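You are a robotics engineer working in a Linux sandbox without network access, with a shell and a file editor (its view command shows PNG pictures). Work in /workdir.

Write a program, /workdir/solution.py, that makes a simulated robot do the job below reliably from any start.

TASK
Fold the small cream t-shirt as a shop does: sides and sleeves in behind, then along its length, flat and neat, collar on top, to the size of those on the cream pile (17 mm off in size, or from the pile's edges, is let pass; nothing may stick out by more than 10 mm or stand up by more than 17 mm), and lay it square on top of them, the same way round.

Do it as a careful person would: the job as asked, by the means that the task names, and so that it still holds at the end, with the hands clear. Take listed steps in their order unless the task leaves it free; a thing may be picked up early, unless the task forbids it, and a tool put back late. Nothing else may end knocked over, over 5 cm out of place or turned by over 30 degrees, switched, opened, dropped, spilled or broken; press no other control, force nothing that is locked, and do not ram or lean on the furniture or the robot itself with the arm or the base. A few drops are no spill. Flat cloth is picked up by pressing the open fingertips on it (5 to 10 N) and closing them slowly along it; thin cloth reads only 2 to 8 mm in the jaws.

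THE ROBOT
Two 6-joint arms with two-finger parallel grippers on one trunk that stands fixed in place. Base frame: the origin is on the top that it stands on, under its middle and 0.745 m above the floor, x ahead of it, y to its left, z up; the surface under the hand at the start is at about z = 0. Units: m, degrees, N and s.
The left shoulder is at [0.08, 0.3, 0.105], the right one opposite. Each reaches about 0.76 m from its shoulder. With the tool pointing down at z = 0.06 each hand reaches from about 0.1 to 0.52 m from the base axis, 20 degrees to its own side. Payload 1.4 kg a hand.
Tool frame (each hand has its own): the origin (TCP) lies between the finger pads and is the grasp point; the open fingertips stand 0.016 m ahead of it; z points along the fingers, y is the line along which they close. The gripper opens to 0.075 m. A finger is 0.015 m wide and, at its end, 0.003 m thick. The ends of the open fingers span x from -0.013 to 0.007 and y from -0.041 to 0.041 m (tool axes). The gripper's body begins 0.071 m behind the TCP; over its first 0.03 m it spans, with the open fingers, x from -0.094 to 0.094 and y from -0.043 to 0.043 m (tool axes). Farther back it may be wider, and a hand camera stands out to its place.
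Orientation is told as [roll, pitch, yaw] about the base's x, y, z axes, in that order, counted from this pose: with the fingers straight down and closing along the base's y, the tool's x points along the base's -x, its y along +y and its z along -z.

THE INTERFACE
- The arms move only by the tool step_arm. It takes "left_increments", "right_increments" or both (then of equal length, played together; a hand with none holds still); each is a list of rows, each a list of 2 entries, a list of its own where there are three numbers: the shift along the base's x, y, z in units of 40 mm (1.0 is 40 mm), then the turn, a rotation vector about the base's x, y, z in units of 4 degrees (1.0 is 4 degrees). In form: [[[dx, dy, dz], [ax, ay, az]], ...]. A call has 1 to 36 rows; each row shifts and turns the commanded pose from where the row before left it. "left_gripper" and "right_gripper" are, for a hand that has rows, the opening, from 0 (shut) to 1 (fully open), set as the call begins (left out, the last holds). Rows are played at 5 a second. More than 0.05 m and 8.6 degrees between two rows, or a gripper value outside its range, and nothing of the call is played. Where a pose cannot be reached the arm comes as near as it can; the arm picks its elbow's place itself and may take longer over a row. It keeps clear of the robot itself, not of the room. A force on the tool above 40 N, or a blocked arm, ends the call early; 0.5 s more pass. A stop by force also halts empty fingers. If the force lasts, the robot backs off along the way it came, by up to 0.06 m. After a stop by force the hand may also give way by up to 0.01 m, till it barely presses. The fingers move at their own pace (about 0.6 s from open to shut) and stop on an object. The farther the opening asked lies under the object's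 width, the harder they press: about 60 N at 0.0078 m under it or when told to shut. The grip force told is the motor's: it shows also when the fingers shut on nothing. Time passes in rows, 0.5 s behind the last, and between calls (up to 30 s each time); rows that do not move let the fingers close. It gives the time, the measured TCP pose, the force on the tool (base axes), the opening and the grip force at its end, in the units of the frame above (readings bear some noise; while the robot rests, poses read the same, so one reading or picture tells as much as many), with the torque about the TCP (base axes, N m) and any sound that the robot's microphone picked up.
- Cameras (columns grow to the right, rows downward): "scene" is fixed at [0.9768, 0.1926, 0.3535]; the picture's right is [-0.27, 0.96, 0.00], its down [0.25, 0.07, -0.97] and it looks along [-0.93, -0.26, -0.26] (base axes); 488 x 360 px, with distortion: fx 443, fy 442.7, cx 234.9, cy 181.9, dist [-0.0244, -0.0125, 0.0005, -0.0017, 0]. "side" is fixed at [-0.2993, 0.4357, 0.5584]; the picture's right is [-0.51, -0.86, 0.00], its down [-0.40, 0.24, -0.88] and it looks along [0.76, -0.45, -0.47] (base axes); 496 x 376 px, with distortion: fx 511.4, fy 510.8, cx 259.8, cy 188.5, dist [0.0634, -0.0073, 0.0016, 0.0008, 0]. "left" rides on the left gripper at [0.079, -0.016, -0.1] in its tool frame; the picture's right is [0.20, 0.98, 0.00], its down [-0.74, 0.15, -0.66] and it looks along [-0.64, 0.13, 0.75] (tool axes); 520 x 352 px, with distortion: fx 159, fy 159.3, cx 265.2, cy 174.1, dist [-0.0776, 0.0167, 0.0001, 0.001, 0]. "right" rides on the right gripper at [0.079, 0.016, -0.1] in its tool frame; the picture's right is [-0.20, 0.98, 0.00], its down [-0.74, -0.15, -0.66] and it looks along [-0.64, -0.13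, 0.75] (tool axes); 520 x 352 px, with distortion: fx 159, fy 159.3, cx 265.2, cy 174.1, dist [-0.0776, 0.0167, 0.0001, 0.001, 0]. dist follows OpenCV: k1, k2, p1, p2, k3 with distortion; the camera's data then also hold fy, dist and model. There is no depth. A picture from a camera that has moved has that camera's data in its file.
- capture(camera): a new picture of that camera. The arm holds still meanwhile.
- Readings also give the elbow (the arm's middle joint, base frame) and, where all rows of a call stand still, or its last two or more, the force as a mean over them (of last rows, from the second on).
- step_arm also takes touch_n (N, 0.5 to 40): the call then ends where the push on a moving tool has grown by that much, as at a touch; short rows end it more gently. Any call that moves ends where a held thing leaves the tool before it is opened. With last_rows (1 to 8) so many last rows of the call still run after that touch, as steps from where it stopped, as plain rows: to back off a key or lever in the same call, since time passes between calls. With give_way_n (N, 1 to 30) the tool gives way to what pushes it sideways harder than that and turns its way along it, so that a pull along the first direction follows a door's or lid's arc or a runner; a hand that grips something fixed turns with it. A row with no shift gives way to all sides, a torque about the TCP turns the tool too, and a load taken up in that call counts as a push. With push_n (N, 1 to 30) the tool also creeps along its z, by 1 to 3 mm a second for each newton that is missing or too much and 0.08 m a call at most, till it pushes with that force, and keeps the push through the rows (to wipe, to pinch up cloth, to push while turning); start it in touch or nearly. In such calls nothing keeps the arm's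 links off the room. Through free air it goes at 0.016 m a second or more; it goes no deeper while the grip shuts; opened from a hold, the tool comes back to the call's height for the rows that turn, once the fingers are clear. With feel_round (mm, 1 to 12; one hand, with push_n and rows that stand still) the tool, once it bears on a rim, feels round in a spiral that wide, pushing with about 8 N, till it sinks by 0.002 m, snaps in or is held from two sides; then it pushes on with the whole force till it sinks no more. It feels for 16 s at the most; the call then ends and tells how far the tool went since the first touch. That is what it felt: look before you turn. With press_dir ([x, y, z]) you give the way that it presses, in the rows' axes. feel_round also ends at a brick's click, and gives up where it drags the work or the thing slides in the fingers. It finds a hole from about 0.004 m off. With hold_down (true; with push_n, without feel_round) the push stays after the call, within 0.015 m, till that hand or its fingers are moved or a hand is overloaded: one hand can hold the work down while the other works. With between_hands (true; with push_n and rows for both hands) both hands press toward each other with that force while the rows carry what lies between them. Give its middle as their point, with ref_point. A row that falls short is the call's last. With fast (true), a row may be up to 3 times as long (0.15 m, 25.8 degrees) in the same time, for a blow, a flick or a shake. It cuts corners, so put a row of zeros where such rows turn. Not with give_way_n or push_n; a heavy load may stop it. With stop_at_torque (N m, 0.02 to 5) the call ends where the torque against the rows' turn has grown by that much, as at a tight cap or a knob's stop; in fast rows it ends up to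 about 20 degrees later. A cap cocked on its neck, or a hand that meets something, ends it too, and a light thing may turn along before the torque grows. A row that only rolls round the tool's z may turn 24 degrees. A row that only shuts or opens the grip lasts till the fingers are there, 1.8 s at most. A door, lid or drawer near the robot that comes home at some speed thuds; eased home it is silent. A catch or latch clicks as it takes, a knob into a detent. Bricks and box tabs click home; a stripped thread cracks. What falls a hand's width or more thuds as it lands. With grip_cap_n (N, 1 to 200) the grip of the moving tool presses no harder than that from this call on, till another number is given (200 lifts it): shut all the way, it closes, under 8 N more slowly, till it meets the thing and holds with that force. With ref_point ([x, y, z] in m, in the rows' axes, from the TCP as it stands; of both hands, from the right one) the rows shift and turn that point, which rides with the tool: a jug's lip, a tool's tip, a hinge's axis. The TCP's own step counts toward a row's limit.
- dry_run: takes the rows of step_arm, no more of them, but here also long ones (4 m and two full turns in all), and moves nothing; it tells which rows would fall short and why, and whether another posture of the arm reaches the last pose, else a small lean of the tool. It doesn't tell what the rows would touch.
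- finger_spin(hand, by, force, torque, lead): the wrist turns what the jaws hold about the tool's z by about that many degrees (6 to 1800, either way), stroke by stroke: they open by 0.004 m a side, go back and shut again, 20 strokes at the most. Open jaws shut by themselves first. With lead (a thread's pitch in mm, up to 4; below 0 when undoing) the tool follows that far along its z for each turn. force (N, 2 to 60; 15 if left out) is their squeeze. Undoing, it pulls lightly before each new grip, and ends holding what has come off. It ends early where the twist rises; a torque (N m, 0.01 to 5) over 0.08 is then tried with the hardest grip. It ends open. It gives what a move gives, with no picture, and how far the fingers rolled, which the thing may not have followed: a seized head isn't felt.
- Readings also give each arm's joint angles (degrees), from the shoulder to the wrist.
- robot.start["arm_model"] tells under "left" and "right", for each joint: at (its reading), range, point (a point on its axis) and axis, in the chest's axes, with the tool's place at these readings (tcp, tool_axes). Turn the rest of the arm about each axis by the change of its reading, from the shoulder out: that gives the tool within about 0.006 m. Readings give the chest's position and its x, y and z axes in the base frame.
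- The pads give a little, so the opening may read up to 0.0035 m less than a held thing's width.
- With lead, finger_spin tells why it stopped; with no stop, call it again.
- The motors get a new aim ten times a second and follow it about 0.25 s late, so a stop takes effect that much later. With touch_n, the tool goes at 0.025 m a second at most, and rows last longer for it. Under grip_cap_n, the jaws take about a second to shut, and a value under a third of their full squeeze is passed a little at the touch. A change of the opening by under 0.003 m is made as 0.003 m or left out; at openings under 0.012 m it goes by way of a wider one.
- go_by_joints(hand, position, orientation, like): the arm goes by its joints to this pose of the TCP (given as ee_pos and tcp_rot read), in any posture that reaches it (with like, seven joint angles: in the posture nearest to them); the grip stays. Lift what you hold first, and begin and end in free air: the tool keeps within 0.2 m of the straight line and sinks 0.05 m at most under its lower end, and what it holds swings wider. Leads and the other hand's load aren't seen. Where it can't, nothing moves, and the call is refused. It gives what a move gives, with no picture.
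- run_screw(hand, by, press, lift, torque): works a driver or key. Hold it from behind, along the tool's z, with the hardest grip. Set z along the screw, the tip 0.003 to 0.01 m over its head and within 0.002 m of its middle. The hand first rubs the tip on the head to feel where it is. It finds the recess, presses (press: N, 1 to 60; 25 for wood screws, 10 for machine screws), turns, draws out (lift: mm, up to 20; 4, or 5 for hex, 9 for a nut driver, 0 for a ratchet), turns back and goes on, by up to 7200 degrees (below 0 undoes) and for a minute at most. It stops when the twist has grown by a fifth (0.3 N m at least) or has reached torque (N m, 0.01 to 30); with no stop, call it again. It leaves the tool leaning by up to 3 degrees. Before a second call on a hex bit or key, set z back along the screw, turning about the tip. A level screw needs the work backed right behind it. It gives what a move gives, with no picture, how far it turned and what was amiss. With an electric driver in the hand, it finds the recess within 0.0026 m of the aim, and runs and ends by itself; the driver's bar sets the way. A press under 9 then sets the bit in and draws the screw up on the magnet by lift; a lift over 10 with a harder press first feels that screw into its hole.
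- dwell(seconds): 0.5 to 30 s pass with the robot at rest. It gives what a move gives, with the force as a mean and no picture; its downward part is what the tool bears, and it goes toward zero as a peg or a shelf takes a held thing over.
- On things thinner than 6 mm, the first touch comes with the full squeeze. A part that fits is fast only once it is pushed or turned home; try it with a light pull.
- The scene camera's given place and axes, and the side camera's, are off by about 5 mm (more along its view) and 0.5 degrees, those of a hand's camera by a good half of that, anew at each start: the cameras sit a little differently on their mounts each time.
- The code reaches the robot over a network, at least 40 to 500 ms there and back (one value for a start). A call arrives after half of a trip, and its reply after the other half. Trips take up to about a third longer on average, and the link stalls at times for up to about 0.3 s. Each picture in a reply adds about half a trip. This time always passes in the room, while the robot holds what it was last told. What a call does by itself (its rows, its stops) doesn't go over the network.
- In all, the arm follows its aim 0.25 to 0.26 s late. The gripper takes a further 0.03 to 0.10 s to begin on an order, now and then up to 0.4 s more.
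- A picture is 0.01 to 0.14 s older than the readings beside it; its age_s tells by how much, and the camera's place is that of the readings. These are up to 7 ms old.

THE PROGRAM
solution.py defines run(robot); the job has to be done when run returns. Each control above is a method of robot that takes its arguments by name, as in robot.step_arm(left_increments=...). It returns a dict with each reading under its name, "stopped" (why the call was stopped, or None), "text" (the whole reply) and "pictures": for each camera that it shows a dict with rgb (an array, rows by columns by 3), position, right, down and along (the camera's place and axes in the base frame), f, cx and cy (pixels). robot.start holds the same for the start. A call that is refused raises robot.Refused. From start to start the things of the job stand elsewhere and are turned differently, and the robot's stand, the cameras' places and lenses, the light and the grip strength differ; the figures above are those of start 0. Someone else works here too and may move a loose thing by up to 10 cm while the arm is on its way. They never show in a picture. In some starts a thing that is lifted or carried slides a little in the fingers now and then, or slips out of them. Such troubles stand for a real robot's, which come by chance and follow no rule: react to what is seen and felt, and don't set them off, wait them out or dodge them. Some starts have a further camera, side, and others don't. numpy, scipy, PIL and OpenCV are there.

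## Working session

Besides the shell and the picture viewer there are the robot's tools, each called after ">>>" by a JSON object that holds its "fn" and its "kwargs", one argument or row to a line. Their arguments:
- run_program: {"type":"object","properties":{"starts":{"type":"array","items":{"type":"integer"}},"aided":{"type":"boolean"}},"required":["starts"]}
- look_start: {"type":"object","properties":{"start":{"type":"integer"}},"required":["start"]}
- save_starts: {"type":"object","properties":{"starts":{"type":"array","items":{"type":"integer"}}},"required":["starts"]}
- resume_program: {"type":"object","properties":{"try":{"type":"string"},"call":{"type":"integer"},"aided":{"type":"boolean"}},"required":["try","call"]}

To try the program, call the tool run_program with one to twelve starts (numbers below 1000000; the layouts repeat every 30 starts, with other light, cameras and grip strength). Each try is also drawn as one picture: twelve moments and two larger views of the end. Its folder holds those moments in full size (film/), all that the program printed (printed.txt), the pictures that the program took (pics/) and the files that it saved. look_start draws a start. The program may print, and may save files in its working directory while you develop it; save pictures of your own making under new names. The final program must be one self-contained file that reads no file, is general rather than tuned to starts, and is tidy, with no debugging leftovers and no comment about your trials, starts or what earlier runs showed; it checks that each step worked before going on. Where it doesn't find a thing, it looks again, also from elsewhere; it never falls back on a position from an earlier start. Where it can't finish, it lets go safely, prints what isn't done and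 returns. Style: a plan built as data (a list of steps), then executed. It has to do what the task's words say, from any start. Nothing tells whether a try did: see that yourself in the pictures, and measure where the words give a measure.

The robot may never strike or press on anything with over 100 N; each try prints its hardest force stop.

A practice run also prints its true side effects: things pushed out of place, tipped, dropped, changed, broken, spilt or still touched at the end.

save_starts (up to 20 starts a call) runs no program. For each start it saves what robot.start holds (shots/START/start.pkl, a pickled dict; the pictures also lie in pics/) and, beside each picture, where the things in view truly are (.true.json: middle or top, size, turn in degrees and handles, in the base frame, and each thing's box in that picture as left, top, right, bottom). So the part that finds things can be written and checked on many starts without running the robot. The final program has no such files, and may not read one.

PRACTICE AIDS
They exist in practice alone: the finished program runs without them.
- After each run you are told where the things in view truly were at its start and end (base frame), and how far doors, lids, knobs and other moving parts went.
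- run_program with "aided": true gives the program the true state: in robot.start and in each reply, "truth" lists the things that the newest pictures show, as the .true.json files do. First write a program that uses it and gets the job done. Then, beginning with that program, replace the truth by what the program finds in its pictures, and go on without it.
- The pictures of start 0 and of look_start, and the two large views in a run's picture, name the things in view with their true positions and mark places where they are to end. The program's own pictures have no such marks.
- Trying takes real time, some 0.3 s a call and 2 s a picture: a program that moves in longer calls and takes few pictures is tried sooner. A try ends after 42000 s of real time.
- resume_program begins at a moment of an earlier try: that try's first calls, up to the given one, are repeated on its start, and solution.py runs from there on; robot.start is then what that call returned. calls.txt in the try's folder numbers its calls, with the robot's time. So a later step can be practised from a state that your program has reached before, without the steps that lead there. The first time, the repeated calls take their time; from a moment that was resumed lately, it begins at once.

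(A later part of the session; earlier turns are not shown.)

```bash
cd /workdir && sed -n 258,530p src/p3.py
```

```text
    LEGS_THERE = (Leg(2, 0.1), Leg(1, 0.1))
    LEGS_DOWN = (Leg(1, 0.1, 0.008), Leg(2, 0.08), Leg(2, 0.06, 0.006), Leg(1, 0.05, 0.008))

    def __init__(self, packet, pile):
        self.packet, self.pile = packet, pile
        self.slants = {side: (0.0, np.interp(packet.values[0], self.AHEAD, slants) * np.sign(packet.along[0]))
                       for side, slants in zip(pile.near_and_far, self.SLANTS)}

    @staticmethod
    def lower_tips(opening):
        return [FINGERTIP + sign * (opening / 2 + 0.003) * TOOL_Y for sign in (1, -1)]

    def way_out(self, fingers):
        return unit(part(fingers, self.pile.along) - fingers)

    def spots(self):
        packet, spots = self.packet, {}
        for side, sign, point in zip(SIDES, np.sign(packet.along[0]) * np.array([1, -1]), self.lower_tips(self.OPENING)):
            along = self.LINE + self.SKEW * self.slants[side][1]
            place = packet.lay([sign * packet.half_width(along), along], 0.0)
            spots[side] = Spot(place, packet.along, sign * packet.across, point)
        return spots

    def beside(self, distance, height):
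        """The lower fingertips so far outside the edges."""
        return {side: grip_goal(spot.place + distance * spot.outward + height * UP, *spot[1:], self.SCOOP_LEAN,
                                slack=0.001, slant=self.slants[side], level=0.03, square=0.07, upright=0.07)
                for side, spot in self.spots().items()}

    def whole_way(self):
        held = {side: Spot(spot.place - self.BITE * spot.outward, *spot[1:3]) for side, spot in self.spots().items()}
        return [self.beside(-self.BITE, 0.0)] + self.waypoints(held)

    def waypoints(self, spots):
        """Up, over to a place beside the pile from which one hand sees it, and down on to it."""
        def stage(middle, slack, swing, tilt=0, lean=self.CARRY_LEAN):
            flat = turn(swing * UP)
            tilted = flat @ turn(np.radians(tilt) * packet.across)
            return {side: grip_goal(middle + flat @ (place - self.EASE * outward - pivot) * [1, 1, 0], tilted @ ridge,
                                    flat @ outward, point, lean, slack, self.slants[side], tilted @ UP,
                                    square=0.1, upright=0.1)
                    for side, (place, ridge, outward, point) in spots.items()}

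        packet, pile = self.packet, self.pile
        pivot = packet.lay([0, 0], 0.0)
        swing = swing_between(packet.along, pile.along)
        away = -np.sign(pile.across[1] * pile.values[1])
        swing -= away * self.DRAG_TURN
        lookout = pile.lay([0, 0], pile.top + 0.13) - [0.04, 0.1 * np.sign(pile.values[1]), 0.0]
        return [*(stage(pivot + height * UP, slack, 0.0) for height, slack in self.LIFT),
                stage(lookout, np.array([0.02, 0.02, 0.006]), swing),
                *(stage(pile.lay([away * self.DRAG, rest], pile.top + height), slack, swing, tilt, lean)
                  for rest, height, slack, tilt, lean in self.SWEEP)]


# --------------------------------------------------------------------- hands

class Hands:
    """What the two hands can do: go, look, take hold of the cloth, carry it and let it go."""

    PRESSES, GLIDE, EMPTY = (7.0, 10.0), 3.0, 0.001
    BERTHS = (0.0, 0.01, 0.02)

    def __init__(self, robot):
        self.rig = Rig(robot)
        self.world = World(self.rig.arms)
        self.planner = Planner(self.rig.arms)
        self.way_back = []

    def poses(self):
        """Where the TCPs truly are, and the tools' axes."""
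        return [arm.chain(q)[:2] for arm, q in zip(self.planner.true_arms, self.rig.q)]

    def tips(self, points=(FINGERTIP, FINGERTIP)):
        return np.array([tcp + tool @ point for (tcp, tool), point in zip(self.poses(), points)])

    def travel(self, posture, **options):
        """Through free air to a posture, with a wider berth each time that the way is cut short."""
        for berth in self.BERTHS:
            self.planner.wariness = berth + 0.008
            way = self.planner.transit(self.rig.q, posture, berth / self.BERTHS[-1])
            self.planner.wariness = 0.0
            if self.rig.follow(way, speed=0.22, settle=1, **options):
                return
        if self.rig.miss(posture) > 0.03:
            raise Setback("the arms found no free way")

    def fit(self, views, things):
        """Fit the views to the things. Returns for each thing whether one of the views matched it."""
        shares = np.array([self.world.observe(view, things) for view in views])
        self.planner.true_arms = [self.world.true_arm(side) for side in SIDES]
        return (np.nan_to_num(shares) >= World.MATCH).any(0)

    def look(self, thing):
        return self.fit([self.rig.view(side) for side in SIDES], [thing])[0]

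    def look_from(self, goals):
        self.planner.wariness = 0.01
        self.travel(self.planner.best([goals], near=self.rig.q)[0][0], opening=FULL_GAP)
        return [self.rig.view(side) for side in SIDES]

    def press(self, force, shifts, count, **options):
        """Bear down with that force while each hand in shifts slides by its shift, in count rows."""
        rows = {side: [[shift / count * np.ones(3), np.zeros(3)]] * count for side, shift in shifts.items()}
        self.rig.play(rows, push_n=force, press_dir=[0, 0, -1], **options)

    def touch(self, height):
        """Tell the estimate that the lower fingertip of each hand is at that height."""
        for side, q, gap in zip(SIDES, self.rig.q, self.rig.gaps):
            corners = np.vstack([TIP_CORNERS + sign * (gap / 2 + 0.003) * TOOL_Y for sign in (1, -1)])
            self.world.touch(side, q, corners, height, 0.001)
        self.planner.true_arms = [self.world.true_arm(side) for side in SIDES]

    def hover(self, fold, postures):
        """Bring the open fingers just over the fold's spots, looking on the way down. Returns the postures."""
        def go(*heights):
            for height in heights:
                postures[:] = self.planner.solve(fold.whole_way(height), postures, twist=fold.TWIST)[0]
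                yield postures[0].copy()

        self.travel(*go(0.05), opening=fold.OPENING)
        if not self.look(fold.shirt):
            raise Setback("the shirt is not where it was")
        for heights in ((0.025,), (0.008,), (0.025, 0.008), (0.025, 0.008), (0.025, 0.008)):
            self.rig.follow(list(go(*heights)), speed=0.06, settle=1)
            self.look(fold.shirt)
            spots = fold.spots()
            misses = [abs((tip - spots[side].place) @ spots[side].outward) for side, tip in zip(SIDES, self.tips())]
            if heights[-1] < 0.01 and max(misses) < 0.002:
                break
        return postures

    def pinch(self, fold, postures):
        """Pinch up the cloth. Returns the spots that were pressed, those now held, and the postures to go on."""
        postures, still = self.hover(fold, postures), dict.fromkeys(SIDES, 0.0)
        self.press(self.PRESSES[0], still, 8)
        if isinstance(fold, SideFold):
            self.touch(0.002)
        self.look(fold.shirt)
        pressed, before = fold.spots(), self.tips()
        for side, (tcp, tool) in zip(SIDES, self.poses()):
            corner = TIP_CORNERS[np.argmin(TIP_CORNERS @ tool[2])]
            place = np.r_[(tcp + tool @ corner)[:2], pressed[side].place[2]]
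            pressed[side] = pressed[side]._replace(place=place, point=corner)
        if fold.slide:
            self.press(self.PRESSES[0], {side: -fold.slide * pressed[side].outward for side in SIDES}, 3)
        self.press(self.PRESSES[0], still, 6, opening=0.0)
        thin = {side: 0.0 for side, gap in zip(SIDES, self.rig.gaps) if gap < fold.THINNEST}
        if thin:
            self.press(self.PRESSES[0], thin, 5, opening=fold.OPENING)
            self.press(self.PRESSES[1], thin, 5)
            self.press(self.PRESSES[1], thin, 6, opening=0.0)
            self.rig.rise(0.007, list(thin))
        self.rig.rise(0.022)
        held = {side: pressed[side]._replace(place=pressed[side].place + shift * [1, 1, 0])
                for side, shift in zip(SIDES, self.tips() - before)}
        self.way_back = []
        self.check_hold(fold, held)
        return pressed, held, postures[1:]

    def scoop(self, fold, postures):
        """Slide a finger under each edge and close. Returns the spots now held, and the postures to go on."""
        def beside(distance, height):
            return self.planner.solve([fold.beside(distance, height)], postures[:1])[0]

        self.travel(beside(0.03, 0.06)[0], opening=fold.OPENING)
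        if not self.look(fold.packet):
            raise Setback("the folded shirt is not where it was")
        for height in (0.025, 0.006):
            self.rig.follow(beside(0.018, height), speed=0.06, settle=1)
        self.press(self.GLIDE, dict.fromkeys(SIDES, 0.0), 8)
        if self.tips(fold.lower_tips(fold.OPENING))[:, 2].max() > 0.013:
            self.rig.rise(0.08)
            raise Setback("a hand found no room beside the shirt", steps_back=1)
        self.touch(0.0)
        edges, ridges, outward, lower = (np.array(field) for field in zip(*fold.spots().values()))
        aim = self.tips(lower)
        for _ in range(3):
            rest = fold.BITE + ((self.tips(lower) - edges) * outward).sum(1, keepdims=True)
            if rest.max() < 0.004:
                break
            aim = aim - rest * outward
            self.press(self.GLIDE, dict(zip(SIDES, -rest * outward)), int(rest.max() / 0.006) + 1)
        # The table's friction has strained the arms. That is let out first, and then the grip closes in stages,
        # so that the lower fingers stay where they are. Last, the strain from the taut cloth is let out too.
        self.press(self.GLIDE, dict(zip(SIDES, part(self.tips(lower) - aim, outward))), 3)
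        aim = self.tips()
        for opening in fold.CLOSING:
            misses = edges - fold.BITE * outward - self.tips(fold.lower_tips(opening))
            shifts = part(misses, outward) + 0.6 * part(misses, UP)
            self.rig.shift(shifts, opening=opening)
            aim = aim + shifts
        held = {side: Spot(*fields) for side, *fields in zip(SIDES, self.tips(), ridges, outward)}
        fold.slants = {side: held[side].ridge @ tool[:, 1:] for side, (_, tool) in zip(SIDES, self.poses())}
        self.rig.shift(part(self.tips() - aim, outward))
        self.rig.rise(0.02)
        self.way_back = []
        self.check_hold(fold, held)
        return held, postures[1:]

    def check_hold(self, fold, spots):
        if self.rig.gaps.min() < self.EMPTY or "left the tool" in self.rig.reply["text"]:
            self.put_back(fold, spots)
            raise Setback("the cloth did not stay in the fingers")

    def put_back(self, fold, spots):
        """Take the cloth back the way that it came, and let it go."""
        if self.way_back:
            self.rig.follow(self.way_back[::-1], speed=0.1, settle=1)
        self.let_go(fold, spots)

    def carry(self, fold, spots, postures, legs):
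        """Go these legs of what is left of the fold's way, the cloth taut between the hands.

        postures are a guess for each waypoint that is left. Returns those that are left afterwards.
        """
        waypoints = fold.waypoints(spots)
        for count, speed, tolerance in legs:
            for berth in self.BERTHS:
                self.planner.wariness = berth
                guess = np.concatenate([[self.rig.q], postures])
                way = self.planner.solve([{}] + waypoints[-len(postures):], guess, fixed=[0], twist=fold.TWIST)[0]
                self.planner.wariness = 0.0
                arrived = self.rig.follow(way[1:count + 1], speed=speed, settle=1)
                halfway = (way[:count] + way[1:count + 1]) / 2
                passed = count if arrived else np.abs(halfway - self.rig.q).sum((1, 2)).argmin()
                self.way_back += list(way[:passed])
                self.check_hold(fold, spots)
                if arrived and self.rig.miss(way[count]) > tolerance:
                    self.rig.follow([way[count]], speed=speed, settle=1)
                postures, count = way[passed + 1:], count - passed
                if arrived:
                    break
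            postures = postures[count:]
        return postures

    def glide(self, ways):
        """Take the fingertips through the places in ways, turning as little as can be. A hand with no way stays."""
        waypoints = [{} for _ in next(iter(ways.values()))]
        for side, tip, (_, tool) in zip(SIDES, self.tips(), self.poses()):
            aims = [(TOOL_Z, axis, tool[:, 2] @ axis, 0.15) for axis in np.eye(3)] + [(TOOL_Y, tool[:, 0], 0.0, 0.1)]
            for waypoint, place in zip(waypoints, ways.get(side, itertools.repeat(tip))):
                waypoint[side] = Goal(FINGERTIP, place, 0.003, aims)
        self.rig.follow(self.planner.solve(waypoints, np.array([self.rig.q] * len(waypoints)))[0], speed=0.08)

    def let_go(self, fold, spots):
        """Open a little at these spots and draw the fingers off the cloth, outward and up."""
        self.rig.hold(3, list(spots), opening=fold.RELEASE)
        self.glide({side: [tip + back * fold.way_out(tool[:, 2]) + out * spots[side].outward + rise * UP
                           for back, out, rise in fold.RETREAT]
                    for side, tip, (_, tool) in zip(SIDES, self.tips(), self.poses()) if side in spots})

    def let_go_in_turn(self, fold, spots):
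        """The first hand lets go and then holds the cloth down, so that the second does not draw it along."""
        first, second = spots
        place = self.tips()[SIDES.index(first)]
        self.let_go(fold, {first: spots[first]})
        self.glide({first: [place + 0.06 * UP, place + 0.02 * UP]})
        self.press(self.GLIDE, {first: 0.0}, 9)
        self.let_go(fold, {second: spots[second]})
        self.rig.rise(0.02, [first])
        self.glide({first: [place + 0.06 * UP]})

    def bear_on(self, side, spots, opening, shift=None):
        """Press one hand's parted fingertips down on each spot, and slide them by shift if that is given.

        The other hand stands aside. Returns how far the fingertips slid at the last spot.
        """
        def way(spot, *heights):
            goals = [grip_goal(spot.place + height * UP, *spot[1:], level=0.03) for height in heights]
            self.planner.wariness = 0.01
            return [{side: goal, SIDES[1 - k]: aside} for goal in goals]
```

```bash
cd /workdir && cat src/p2.py
```

```text
# -------------------------------------------------------------------- vision

class View:
    """A hand camera's picture, with its lens and its place."""

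    FINGER_END = [(0.008, -0.001, 0.019), (0.008, 0.005, 0.019), (-0.014, -0.001, 0.019), (0.008, 0.01, -0.02),
                  (-0.03, -0.001, -0.02), (0.008, -0.001, -0.02)]
    FINGER_ROOT = FINGER_END[3:] + [(0.008, 0.03, -0.05), (0.0, 0.035, -0.075), (0.0, 0.0, -0.075), (-0.07, 0.0, -0.07)]
    BODY = [(x, y, z) for x in (0.0, -0.09) for y in (-0.05, 0.05) for z in (-0.056, -0.11)]

    def __init__(self, picture, side, q, tcp, tool, gap):
        self.side, self.q, self.tcp, self.tool, self.gap = side, q, tcp, tool, gap
        self.lens = picture
        self.read_axes = np.column_stack([picture[name] for name in ("right", "down", "along")])
        self.read_place = np.array(picture["position"], float)
        self.axes, self.place = self.read_axes, self.read_place
        logs = np.log(cv2.GaussianBlur(picture["rgb"].astype(np.float32), (0, 0), 0.8) + 4)
        self.light = logs[..., 1].copy()
        self.warmth = logs[..., 0] - logs[..., 2]
        self.purple = logs[..., 2] - 1.5 * logs[..., 1] + 0.5 * logs[..., 0]
        self.clear = np.ones(self.light.shape, np.float32)
        hulls = [np.array(self.BODY)] + [(np.array(hull) + [0, gap / 2, 0]) * [1, sign, 1]
                                         for hull in (self.FINGER_END, self.FINGER_ROOT) for sign in (1, -1)]
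        for hull in hulls:
            cv2.fillConvexPoly(self.clear, cv2.convexHull(self.project(tcp + hull @ tool.T).astype(np.int32)), 0)
        self.clear = cv2.erode(self.clear, np.ones((7, 7)), borderValue=0)
        self.obstacles, self.moves = np.zeros((0, 4)), None

    def project(self, points):
        local = (points - self.place) @ self.axes
        depth = np.maximum(local[..., 2], 1e-3)
        x, y = local[..., 0] / depth, local[..., 1] / depth
        k1, k2, p1, p2, _ = self.lens["dist"]
        r2 = np.minimum(x * x + y * y, 6.0)
        gain = 1 + k1 * r2 + k2 * r2 * r2
        column = self.lens["f"] * (x * gain + 2 * p1 * x * y + p2 * r2 * (1 + 2 * x * x / (x * x + y * y + 1e-9)))
        row = self.lens["fy"] * (y * gain + 2 * p2 * x * y + p1 * r2 * (1 + 2 * y * y / (x * x + y * y + 1e-9)))
        return np.clip(np.stack([column + self.lens["cx"], row + self.lens["cy"]], -1), -3000, 3000)

    def slopes(self, points):
        """How the pixel of each point moves with the point: (points, 2, 3)."""
        return np.stack([self.project(points + 1e-4 * axis) - self.project(points) for axis in np.eye(3)], -1) / 1e-4

    def sample(self, image, pixels):
        """The image at these pixels; NaN outside the picture and on the hand."""
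        at = [pixels[..., 1], pixels[..., 0]]
        clear = map_coordinates(self.clear, at, order=0) > 0
        return np.where(clear, map_coordinates(image, at, order=1), np.nan)

    def hidden(self, points):
        """Which points lie behind the obstacles, each a ball's middle and radius."""
        rays, offsets = unit(points - self.place), self.obstacles[:, :3] - self.place
        ahead = rays @ offsets.T
        aside = np.sqrt(np.maximum((offsets ** 2).sum(-1) - ahead ** 2, 0))
        return ((ahead > 0) & (aside < self.obstacles[:, 3] + 0.005)).any(-1)

    def from_above(self, image, points):
        """The image laid out on a grid of points."""
        return np.where(self.hidden(points), np.nan, self.sample(image, self.project(points)))

    def ink(self, points):
        """How surely each point of a grid shows the purple print."""
        purple = self.from_above(self.purple, points)
        return np.clip((purple - np.nanpercentile(purple, 70)) / 0.15 - 0.5, 0, 1)

    def lens_shift(self):
        """How far the camera sits off its given place in tool axes, going by the fingertips; None if unclear."""
        shifts = []
        for sign in (1, -1):
            end = self.tcp + self.tool @ [0.006, sign * (self.gap / 2 + 0.0015), 0.016]
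            apex, root = self.project(np.array([end, end + self.tool @ [-0.002, sign * 0.001, -0.022]]))
            way = unit(apex - root)
            along, across = np.meshgrid(np.arange(-16, 9, 0.25), np.arange(-9, 9.1, 0.25), indexing="ij")
            pixels = apex + along[..., None] * way + across[..., None] * np.array([-way[1], way[0]])
            light = np.exp(map_coordinates(self.light, [pixels[..., 1], pixels[..., 0]], order=1))
            dark, bright = np.percentile(light[:16], 10), np.percentile(light[-16:], 10)
            finger = light < (dark + bright) / 2
            if bright < 1.6 * dark or finger[-4:].any():
                return None
            finger &= along > along[finger].max() - 4
            if np.ptp(across[finger]) > 8:
                return None
            miss = pixels[finger].mean(0) + 1.5 * way - apex
            shifts.append(-np.linalg.pinv(self.slopes(end[None])[0]) @ miss)
        return self.tool.T @ np.mean(shifts, 0)


def trace(corners, step=0.009):
    """Points along a row of corners, each with the normal to the right of the way."""
    points, normals = [], []
    for first, second in zip(corners, corners[1:]):
        count = max(1, round(np.linalg.norm(second - first) / step))
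        points += [first + (second - first) * (k + 0.5) / count for k in range(count)]
        normals += [unit(second - first)[::-1] * [1, -1]] * count
    return np.array(points), np.array(normals)


def both_halves(points, normals):
    return np.vstack([points, points * [-1, 1]]), np.vstack([normals, normals * [-1, 1]])


class Thing:
    """Something flat whose values begin with x, y and heading.

    Its own coordinates are (across, along); along runs from the collar toward the hem.
    """

    RELIEF = 0.0
    values, found = np.zeros(3), False

    @property
    def along(self):
        return heading(self.values[2])

    @property
    def across(self):
        return np.cross(UP, self.along)

    def lay(self, flat, height, values=None):
        """Places in the room of points given in the thing's own coordinates."""
        x, y, angle = (self.values if values is None else values)[:3]
        flat, along = np.asarray(flat, float), heading(angle)
        places = [x, y, 0.0] + flat[..., :1] * np.cross(UP, along) + flat[..., 1:] * along
        return places + np.asarray(height)[..., None] * UP

    def own(self, places):
        offset = places - self.lay([0, 0], 0.0)
        return np.stack([offset @ self.across, offset @ self.along], -1)

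    def facing(self, view):
        """The outline points that can be matched from the view's place."""
        return True

    def marks(self, view):
        """Points of the print in own coordinates, and the pixels where the view shows them."""
        return np.zeros((0, 2)), np.zeros((0, 2))


class Shirt(Thing):
    """The shirt. Further values: stretch, shear, bend, loft, three for each folded edge, and their thickness."""

    LENGTH, HALF_BODY, HALF_SPAN = 0.434, 0.1664, 0.256
    PATTERN = np.array([(0, 0.001), (0.03, -0.002), (0.054, -0.012), (0.066, -0.001), (0.135, 0.0275), (0.165, 0.042),
                        (HALF_SPAN, 0.095), (0.202, 0.184), (0.166, 0.17), (HALF_BODY, LENGTH), (0, LENGTH)])
    PRINT = np.array([0.0, 0.15])
    PATCHES = np.array([(0, 0.122), (-0.034, 0.14), (0.034, 0.14), (-0.034, 0.172), (0.034, 0.172), (0, 0.16), (0, 0.22)])
    HEIGHT, ROLL = 0.003, 0.006
    SPREAD = np.array([0.04, 0.04, 0.12] + [0.0003] * 4 + [0.008] * 6 + [0.003])
    EDGE = {1: slice(7, 10), -1: slice(10, 13)}

    def __init__(self):
        self.values = np.zeros(len(self.SPREAD))
        self.folded, self.extent = [], self.LENGTH
        self.print_image = None
        self.retrace()

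    @property
    def middle(self):
        return self.lay([0, self.extent / 2], 0.0)

    def edge(self, side, along, values=None):
        """How far the folded edge on that side lies from the middle line."""
        top, hem, bulge = (self.values if values is None else values)[self.EDGE[side]]
        share = along / self.LENGTH
        return top + (hem - top) * share + 4 * bulge * share * (1 - share)

    def midway(self, along):
        """The place on the table midway between the folded edges."""
        return self.warp([(self.edge(1, along) - self.edge(-1, along)) / 2, along], 0.0)

    def retrace(self):
        flat, normals = both_halves(*trace(self.PATTERN))
        owner = np.zeros(len(flat))
        for side in self.folded:
            keep = side * flat[:, 0] < 0.078
            along = np.arange(0.025, self.LENGTH - 0.01, 0.009)
            flat = np.vstack([flat[keep], np.column_stack([0 * along, along])])
            normals = np.vstack([normals[keep], np.tile([side, 0], (len(along), 1))])
            owner = np.r_[owner[keep], np.full(len(along), side)]
        keep = flat[:, 1] <= self.extent
        self.flat, self.normals, self.owner = flat[keep], normals[keep], owner[keep]
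        self.roughness = np.where(self.owner != 0, 0.003, 0.002 if self.folded else 0.0012)

    def warp(self, flat, height, values=None):
        values = self.values if values is None else values
        stretch, shear, bend = values[3:6]
        across, along = np.moveaxis(np.asarray(flat, float), -1, 0)
        middle = along - self.LENGTH / 2
        bent = [across + bend * middle ** 2, along + stretch * middle + across * (shear - 2 * bend * middle)]
        return self.lay(np.stack(bent, -1), height, values)

    def outline(self, values=None, eye=UP):
        """Points of the outline; a folded edge is round, so its outline depends on where the eye is."""
        values = self.values if values is None else values
        flat, rolled = self.flat.copy(), self.owner != 0
        for side in self.folded:
            flat[self.owner == side, 0] = side * self.edge(side, flat[self.owner == side, 1], values)
        slant = np.arctan2(((flat - self.own(eye)) * self.normals).sum(-1), eye[2])
        flat += (rolled * self.ROLL * (np.cos(slant) - 1))[:, None] * self.normals
        loft = (slant > 0) * values[13]
        rolled_height = self.ROLL * (1 + np.sin(slant)) + loft
        plain_height = self.HEIGHT + 0.001 * len(self.folded) + 0.4 * loft
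        return self.warp(flat, np.where(rolled, rolled_height, plain_height), values)

    def on_print(self, flat, values=None):
        return self.warp(flat, self.HEIGHT + (self.values if values is None else values)[6], values)

    def print_in(self, view):
        """The chest as the view shows it, one pixel to the millimetre."""
        grid = np.stack(np.meshgrid(np.arange(-80, 81), np.arange(75, 266)), -1) / 1000
        return view.from_above(view.light, self.on_print(grid)).astype(np.float32)

    def marks(self, view):
        found, half, reach = [], 16, 9
        if self.print_image is not None:
            seen = self.print_in(view)
            for patch in self.PATCHES[self.PATCHES[:, 1] < self.extent]:
                column, row = np.round(patch * 1000).astype(int) + [80, -75]
                known, window = (image[row - size:row + size + 1, column - size:column + size + 1]
                                 for image, size in ((self.print_image, half), (seen, half + reach)))
                if np.isnan(known).any() or np.isnan(window).mean() > 0.1:
                    continue
                scores = cv2.matchTemplate(np.nan_to_num(window, nan=np.nanmedian(window)), known, cv2.TM_CCOEFF_NORMED)
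                weights = np.maximum(scores - scores.max() + 0.04, 0)
                shift = np.array([(weights * index).sum() for index in np.indices(scores.shape)[::-1]]) / weights.sum()
                if scores.max() > 0.72 and np.abs(shift - reach).max() < reach - 1.5:
                    found.append((patch, view.project(self.on_print(patch + (shift - reach) / 1000))))
        return np.array(found).reshape(-1, 2, 2).transpose(1, 0, 2)


class Pile(Thing):
    """The top shirt of the pile. Further values: its height."""

    WIDTH, LENGTH = 0.189, 0.229
    PATTERN = np.array([(0, -0.102), (0.03, -0.104), (0.054, -0.111), (0.066, -0.103), (0.091, -0.095), (0.092, 0.1),
                        (0.08, 0.112), (0, 0.112)])
    PRINT = np.array([0.0, 0.048])
    HEIGHT = 0.029
    SPREAD = np.array([0.04, 0.04, 0.12, 0.002])

    def __init__(self):
        self.values = np.zeros(len(self.SPREAD))
        self.flat, self.normals = both_halves(*trace(self.PATTERN))
        self.roughness = np.full(len(self.flat), 0.003)

    @property
    def top(self):
        return self.HEIGHT + self.values[3] + 0.013

    @property
    def near_and_far(self):
        """The hand on the pile's side, and the other."""
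        return SIDES[::1 if self.values[1] > 0 else -1]

    def outline(self, values=None, eye=UP):
        return self.lay(self.flat, self.HEIGHT + (self.values if values is None else values)[3], values)

    def facing(self, view):
        """The edges behind which the camera sees the table and not the shirt below."""
        return ((self.flat - self.own(view.place)) * self.normals).sum(-1) > 0.3 * (view.place[2] - self.HEIGHT)

    def distance(self, places):
        beyond = np.abs(self.own(places)) - [self.WIDTH / 2, self.LENGTH / 2]
        beyond = np.concatenate([beyond, places[..., 2:] - self.top], -1)
        return np.linalg.norm(np.maximum(beyond, 0), axis=-1) + np.minimum(beyond.max(-1), 0)


class Packet(Thing):
    """The shirt once it is folded. Further values: the height that it lies at, its thickness, and six of shape."""

    PATTERN = np.array([(0, -0.102), (0.03, -0.104), (0.054, -0.113), (0.066, -0.103), (0.091, -0.094), (0.086, 0.1),
                        (0.074, 0.113), (0, 0.113)])
    PRINT = Pile.PRINT
    HEIGHT, RELIEF = 0.018, 1.0
    SPREAD = np.array([0.015, 0.015, 0.05, 0.0003, 0.15, 0.005, 0.005, 0.008, 0.003, 0.004, 0.007])

    def __init__(self):
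        self.values = np.zeros(len(self.SPREAD))
        self.flat, self.normals = both_halves(*trace(self.PATTERN))
        self.roughness = np.full(len(self.flat), 0.0035)
        across, along = np.clip(self.flat / [0.08, 0.1], -1, 1).T
        side, none = np.sign(across) * (np.abs(across) > 0.85), 0 * along
        # Width at the shoulders and at the fold, length, shear, one side longer, and the collar off the middle.
        self.shapes = np.array([(side * (1 - along) / 2, none), (side * (1 + along) / 2, none), (none, along / 2),
                                (along, across), (none, along * across), ((side == 0) & (along < 0), none)]).T
        self.thickness = np.interp(along, [-1.0, -0.5, 1.0], [0.012, 0.028, 0.034])

    @property
    def middle(self):
        return self.lay([0, 0], self.values[3] + self.HEIGHT)

    def shape(self, values=None):
        return self.flat + self.shapes @ (self.values if values is None else values)[5:]

    def half_width(self, along):
        return np.interp(along, [-0.1, 0.1], self.PATTERN[4:6, 0] + self.values[5:7])

    def outline(self, values=None, eye=UP):
        """Points of the outline: high up on the edges that the eye looks over, low down on those that it faces."""
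        values = self.values if values is None else values
        slant = np.arctan2(((self.flat - self.own(eye)) * self.normals).sum(-1), eye[2])
        height = (1 + values[4]) * self.thickness * (0.5 + 0.35 * np.tanh(3 * slant))
        return self.lay(self.shape(values), values[3] + height, values)


def search(thing, views, avoid=None):
    """The x, y and heading at which the thing's outline and print best match the views.

    A thing that has been found before is sought only round about where it was. avoid is another thing's print.
    """
    cell = 0.005
    grid = np.stack(np.meshgrid(np.arange(-0.1, 0.9, cell), np.arange(-0.7, 0.7, cell), indexing="ij"), -1)
    places = np.concatenate([grid, np.full(grid.shape[:2] + (1,), thing.HEIGHT)], -1)
    layers = []
    for view in views:
        slope = np.stack(np.gradient(cv2.GaussianBlur(view.from_above(view.warmth, places), (5, 5), 1.0)), -1)
        slope /= np.maximum(np.linalg.norm(slope, axis=-1, keepdims=True), 0.06)
        layers.append(np.nan_to_num(np.dstack([slope, view.ink(places)])))
    evidence = cv2.GaussianBlur(np.sum(layers, 0), (0, 0), 1.5) * 3
    evidence[..., :2] /= np.maximum(np.linalg.norm(evidence[..., :2], axis=-1, keepdims=True), 1)
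    evidence[..., 2] = cv2.blur(np.minimum(evidence[..., 2], 1), (15, 15))
    if avoid is not None:
        evidence[np.linalg.norm(places - avoid, axis=-1) < 0.1, 2] = -1
    spectra = np.fft.rfft2(evidence, axes=(0, 1))
    flat = thing.own(thing.outline())
    best, allowed = (-np.inf, None), (grid[..., 0] > 0.05) & (np.abs(grid[..., 1]) < 0.55)
    if thing.found:
        allowed &= np.linalg.norm(grid - thing.values[:2], axis=-1) < 0.14
    for angle in np.radians(np.arange(0, 360, 4)):
        pose = (0.0, 0.0, angle)
        cells = np.round(thing.lay(np.vstack([flat, thing.PRINT]), 0.0, pose)[:, :2] / cell).astype(int)
        stencil = np.zeros(evidence.shape)
        stencil[cells[:-1, 0], cells[:-1, 1], :2] = thing.lay(thing.normals, 0.0, pose)[:, :2] / len(flat)
        stencil[cells[-1, 0], cells[-1, 1], 2] = 0.6
        scores = np.fft.irfft2((spectra * np.fft.rfft2(stencil, axes=(0, 1)).conj()).sum(-1), evidence.shape[:2])
        scores *= allowed
        if scores.max() > best[0]:
            best = (scores.max(), np.r_[grid[np.unravel_index(scores.argmax(), scores.shape)], angle])
    return best[1]


def room_beyond(pile, view):
    """How far to the side the view shows the table going on beyond the pile, by the wood's warm colour."""
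    sideways = np.arange(np.abs(pile.outline()[:, 1]).max() + 0.025, 0.7, 0.002)
    x, y = np.meshgrid(pile.values[0] + np.arange(-0.12, 0.12, 0.01), np.sign(pile.values[1]) * sideways)
    warmth = np.sort(np.nan_to_num(view.from_above(view.warmth, np.dstack([x, y, 0 * x])), nan=-1.0), axis=1)[:, -6]
    return sideways[np.argmax(warmth < np.median(warmth[:8]) - 0.2)]


class World:
    """Kalman estimate of the flaws in the arms' readings and of where the shirt and the pile are."""

    TWIST_SPREADS = [(0.018, 0.013)] + [(0.002, 0.002)] * 5 + [(0.005, 0.004)]
    ANGLE_SPREADS = np.radians([0.7, 1.7, 1.5, 2.7, 1.3, 2.0, 0.0])
    PASSING = np.radians(0.2)
    SHAKE = np.array([0.002] * 3 + [0.0006] * 3)
    MATCH = 0.5

    def __init__(self, arms):
        self.arms = dict(zip(SIDES, arms))
        self.things = self.shirt, self.packet, self.pile = Shirt(), Packet(), Pile()
        blocks = [self.flaw_covariance(arm) for arm in arms]
        blocks += [np.diag(spread ** 2) for spread in (Shirt.SPREAD, Packet.SPREAD, Pile.SPREAD, self.SHAKE)]
        ends = np.cumsum([len(block) for block in blocks])
        names = (*SIDES, *self.things, "shake")
        self.slots = {name: np.arange(end - len(block), end) for name, end, block in zip(names, ends, blocks)}
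        self.mean, self.cov = np.zeros(ends[-1]), block_diag(*blocks)
        self.last_q = {side: self.arms[side].rest for side in SIDES}
        self.random = np.random.default_rng(0)

    def flaw_covariance(self, arm):
        blocks = []
        for axis, angle, (tilt, shift) in zip([*arm.axes, UP], self.ANGLE_SPREADS, self.TWIST_SPREADS):
            blocks += [tilt ** 2 * np.eye(3) + angle ** 2 * np.outer(axis, axis), shift ** 2 * np.eye(3)]
        return block_diag(*blocks, self.PASSING ** 2 * np.eye(6))

    def adopt(self, mean):
        self.mean = mean
        for thing in self.things:
            thing.values = mean[self.slots[thing]]

    def forget(self, slots, values, spread):
        """Set these values anew, unrelated to all else."""
        self.cov[slots, :] = self.cov[:, slots] = 0
        self.cov[slots, slots] = np.square(spread)
        self.mean[slots] = values
        self.adopt(self.mean)

    def true_arm(self, side, nudge=0.0):
        return self.arms[side].flawed(self.mean[self.slots[side]] + nudge)

    def correction(self, side, q):
        """The turn and shift that take the hand from where it is read to where it truly is."""
        read, true = self.arms[side].chain(q), self.true_arm(side).chain(q)
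        rot = true[1] @ read[1].T
        return rot, true[0] - rot @ read[0]

    def camera_moves(self, view):
        """How the view's camera turns and shifts with the state: (6, state)."""
        tcp, tool = self.true_arm(view.side).chain(view.q)[:2]
        slots, moves = self.slots[view.side], np.zeros((6, len(self.mean)))
        for slot, nudge in zip(slots, 1e-5 * np.eye(len(slots))):
            moved, turned = self.true_arm(view.side, nudge).chain(view.q)[:2]
            swing = turn_between(tool, turned)
            moves[:, slot] = np.r_[swing, moved - tcp + np.cross(swing, view.place - tcp)] / 1e-5
        moves[:, self.slots["shake"]] = np.eye(6)
        return moves

    def drift(self, side, q):
        """Let the passing errors fade by how far the arm has moved."""
        kept = 0.97 * np.exp(-np.linalg.norm(q - self.last_q[side]) / 0.8)
        slots = self.slots[side][-6:]
        self.mean[slots] *= kept
        self.cov[slots, :] *= kept
        self.cov[:, slots] *= kept
        self.cov[slots, slots] += (1 - kept ** 2) * self.PASSING ** 2
        self.last_q[side] = q

    def touch(self, side, q, points, height, spread):
        """Take in that the lowest of these points of the tool is at that height."""
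        def lowest(nudge):
            tcp, tool = self.true_arm(side, nudge).chain(q)[:2]
            return tcp[2] + (points @ tool[2]).min()

        self.drift(side, q)
        slots, row = self.slots[side], np.zeros(len(self.mean))
        row[slots] = [(lowest(nudge) - lowest(0.0)) / 1e-5 for nudge in 1e-5 * np.eye(len(slots))]
        gain = self.cov @ row / (row @ self.cov @ row + spread ** 2)
        self.adopt(self.mean + gain * (height - lowest(0.0)))
        self.cov = self.cov - np.outer(gain, row @ self.cov)

    def settle(self, view):
        """Put the view's camera where the estimate has it."""
        rot, shift = self.correction(view.side, view.q)
        shake = self.mean[self.slots["shake"]]
        view.axes = turn(shake[:3]) @ rot @ view.read_axes
        view.place = rot @ view.read_place + shift + shake[3:]

    def sensitivity(self, view, thing, locate):
        """The pixels of the points locate(values), their slopes, and how they move with the state."""
        points = locate(thing.values)
        moves = np.zeros(points.shape + (len(self.mean),))
        for slot, nudge in zip(self.slots[thing], 1e-5 * np.eye(len(thing.values))):
            moves[..., slot] = (locate(thing.values + nudge) - points) / 1e-5
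        moves -= np.cross(np.eye(3), points[:, None] - view.place).transpose(0, 2, 1) @ view.moves[:3] + view.moves[3:]
        slopes = view.slopes(points)
        return view.project(points), slopes, slopes @ moves

    def edges(self, view, thing, offsets):
        """For the outline points in view: the step in colour at offsets across the edge, and how the edge moves."""
        pixels, slopes, moves = self.sensitivity(view, thing, lambda values: thing.outline(values, view.place))
        outward = thing.normals[:, :1] * thing.across + thing.normals[:, 1:] * thing.along
        tangent = np.einsum("nij,nj->ni", slopes, np.cross(UP, outward))
        normal = unit(tangent[:, ::-1] * [1, -1] + 1e-9)
        scale = np.einsum("ni,nij,nj->n", normal, slopes, outward)
        normal *= np.sign(scale)[:, None]
        outer, inner = (view.sample(view.warmth, pixels[:, None] + (offsets[:, None] + side) * normal[:, None])
                        for side in (1.5, -1.5))
        steps = outer - inner
        seen = ~np.isnan(steps[:, np.abs(offsets) <= 2]).any(1) & thing.facing(view) & ~view.hidden(thing.outline())
        seen &= np.abs(scale) > 120
        upward = np.einsum("ni,ni->n", normal, slopes[..., 2])
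        noise = 1.6 * np.hypot(0.45, np.hypot(scale, thing.RELIEF * upward) * thing.roughness)
        return np.nan_to_num(steps[seen]), np.einsum("ni,nij->nj", normal, moves)[seen], noise[seen], seen

    def rough_fit(self, view, things):
        """Move the estimate to the best of many drawn guesses, narrowing the draw round by round."""
        offsets = np.arange(-40.0, 41.0)
        parts = [self.edges(view, thing, offsets) for thing in things]
        steps, moves = (np.vstack([part[i] for part in parts]) for i in (0, 1))
        if len(steps) < 10:
            return
        root = np.linalg.cholesky(self.cov + 1e-12 * np.eye(len(self.cov)))
        basis = np.linalg.svd(moves @ root, full_matrices=False)[2][:9].T
        moves, centre, spread = moves @ root @ basis, np.zeros(9), 1.3 * np.eye(9)
        for blur in (4.0, 3.0, 2.0, 1.5, 1.0):
            response = cv2.GaussianBlur(np.clip(steps, 0, 0.3), (0, 1), blur) * blur
            draws = centre + self.random.standard_normal((2500, 9)) @ spread.T
            where = np.clip(np.round(draws @ moves.T).astype(int) + 40, 0, 80)
            scores = response[np.arange(len(steps)), where].sum(1) - 0.05 * (draws ** 2).sum(1)
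            elite = draws[np.argsort(scores)[-60:]]
            centre, spread = elite[-20:].mean(0), np.linalg.cholesky(1.5 * np.cov(elite.T) + 1e-6 * np.eye(9))
        self.adopt(self.mean + root @ basis @ centre)

    def observe(self, view, things, learn=True):
        """Fit the view to the things. Returns, for each, the share of its outline in view that was matched."""
        self.drift(view.side, view.q)
        self.forget(self.slots["shake"], 0.0, self.SHAKE)
        prior, information = self.mean.copy(), np.linalg.inv(self.cov + 1e-12 * np.eye(len(self.cov)))
        self.settle(view)
        view.moves = self.camera_moves(view)
        self.rough_fit(view, things)
        for reach in (7, 5, 4, 4):
            self.settle(view)
            offsets = np.arange(-reach, reach + 0.1, 0.25)
            rows, misses, shares = [], [], []
            for thing in things:
                steps, moves, noise, _ = self.edges(view, thing, offsets)
                peaks = steps.max(1, initial=0)
                weights = np.maximum(steps - 0.65 * peaks[:, None], 0) + 1e-9
                miss, found = weights @ offsets / weights.sum(1) / noise, peaks > 0.1
                rows.append((moves / noise[:, None])[found])
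                misses.append(miss[found])
                shares.append((found & (np.abs(miss) < 1.3)).sum() / len(miss) if len(miss) >= 12 else np.nan)
                flat, shown = thing.marks(view)
                if len(flat):
                    pixels, slopes, moves = self.sensitivity(view, thing, lambda values: thing.on_print(flat, values))
                    noise = np.hypot(0.4, 0.001 * np.linalg.norm(slopes, axis=-1))
                    rows.append((moves / noise[..., None]).reshape(-1, len(prior)))
                    misses.append(((shown - pixels) / noise).ravel())
            rows, misses, step = np.vstack(rows), np.concatenate(misses), np.zeros(len(prior))
            for _ in range(4):
                weighted = rows.T / (1 + (misses - rows @ step) ** 2)
                pull = weighted @ misses + information @ (prior - self.mean)
                step = np.linalg.solve(information + weighted @ rows, pull)
            self.adopt(self.mean + step)
        self.settle(view)
        if not learn or any(share < self.MATCH for share in shares):
            self.adopt(prior)
        else:
            self.cov = np.linalg.inv(information + weighted @ rows)
        return shares
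```

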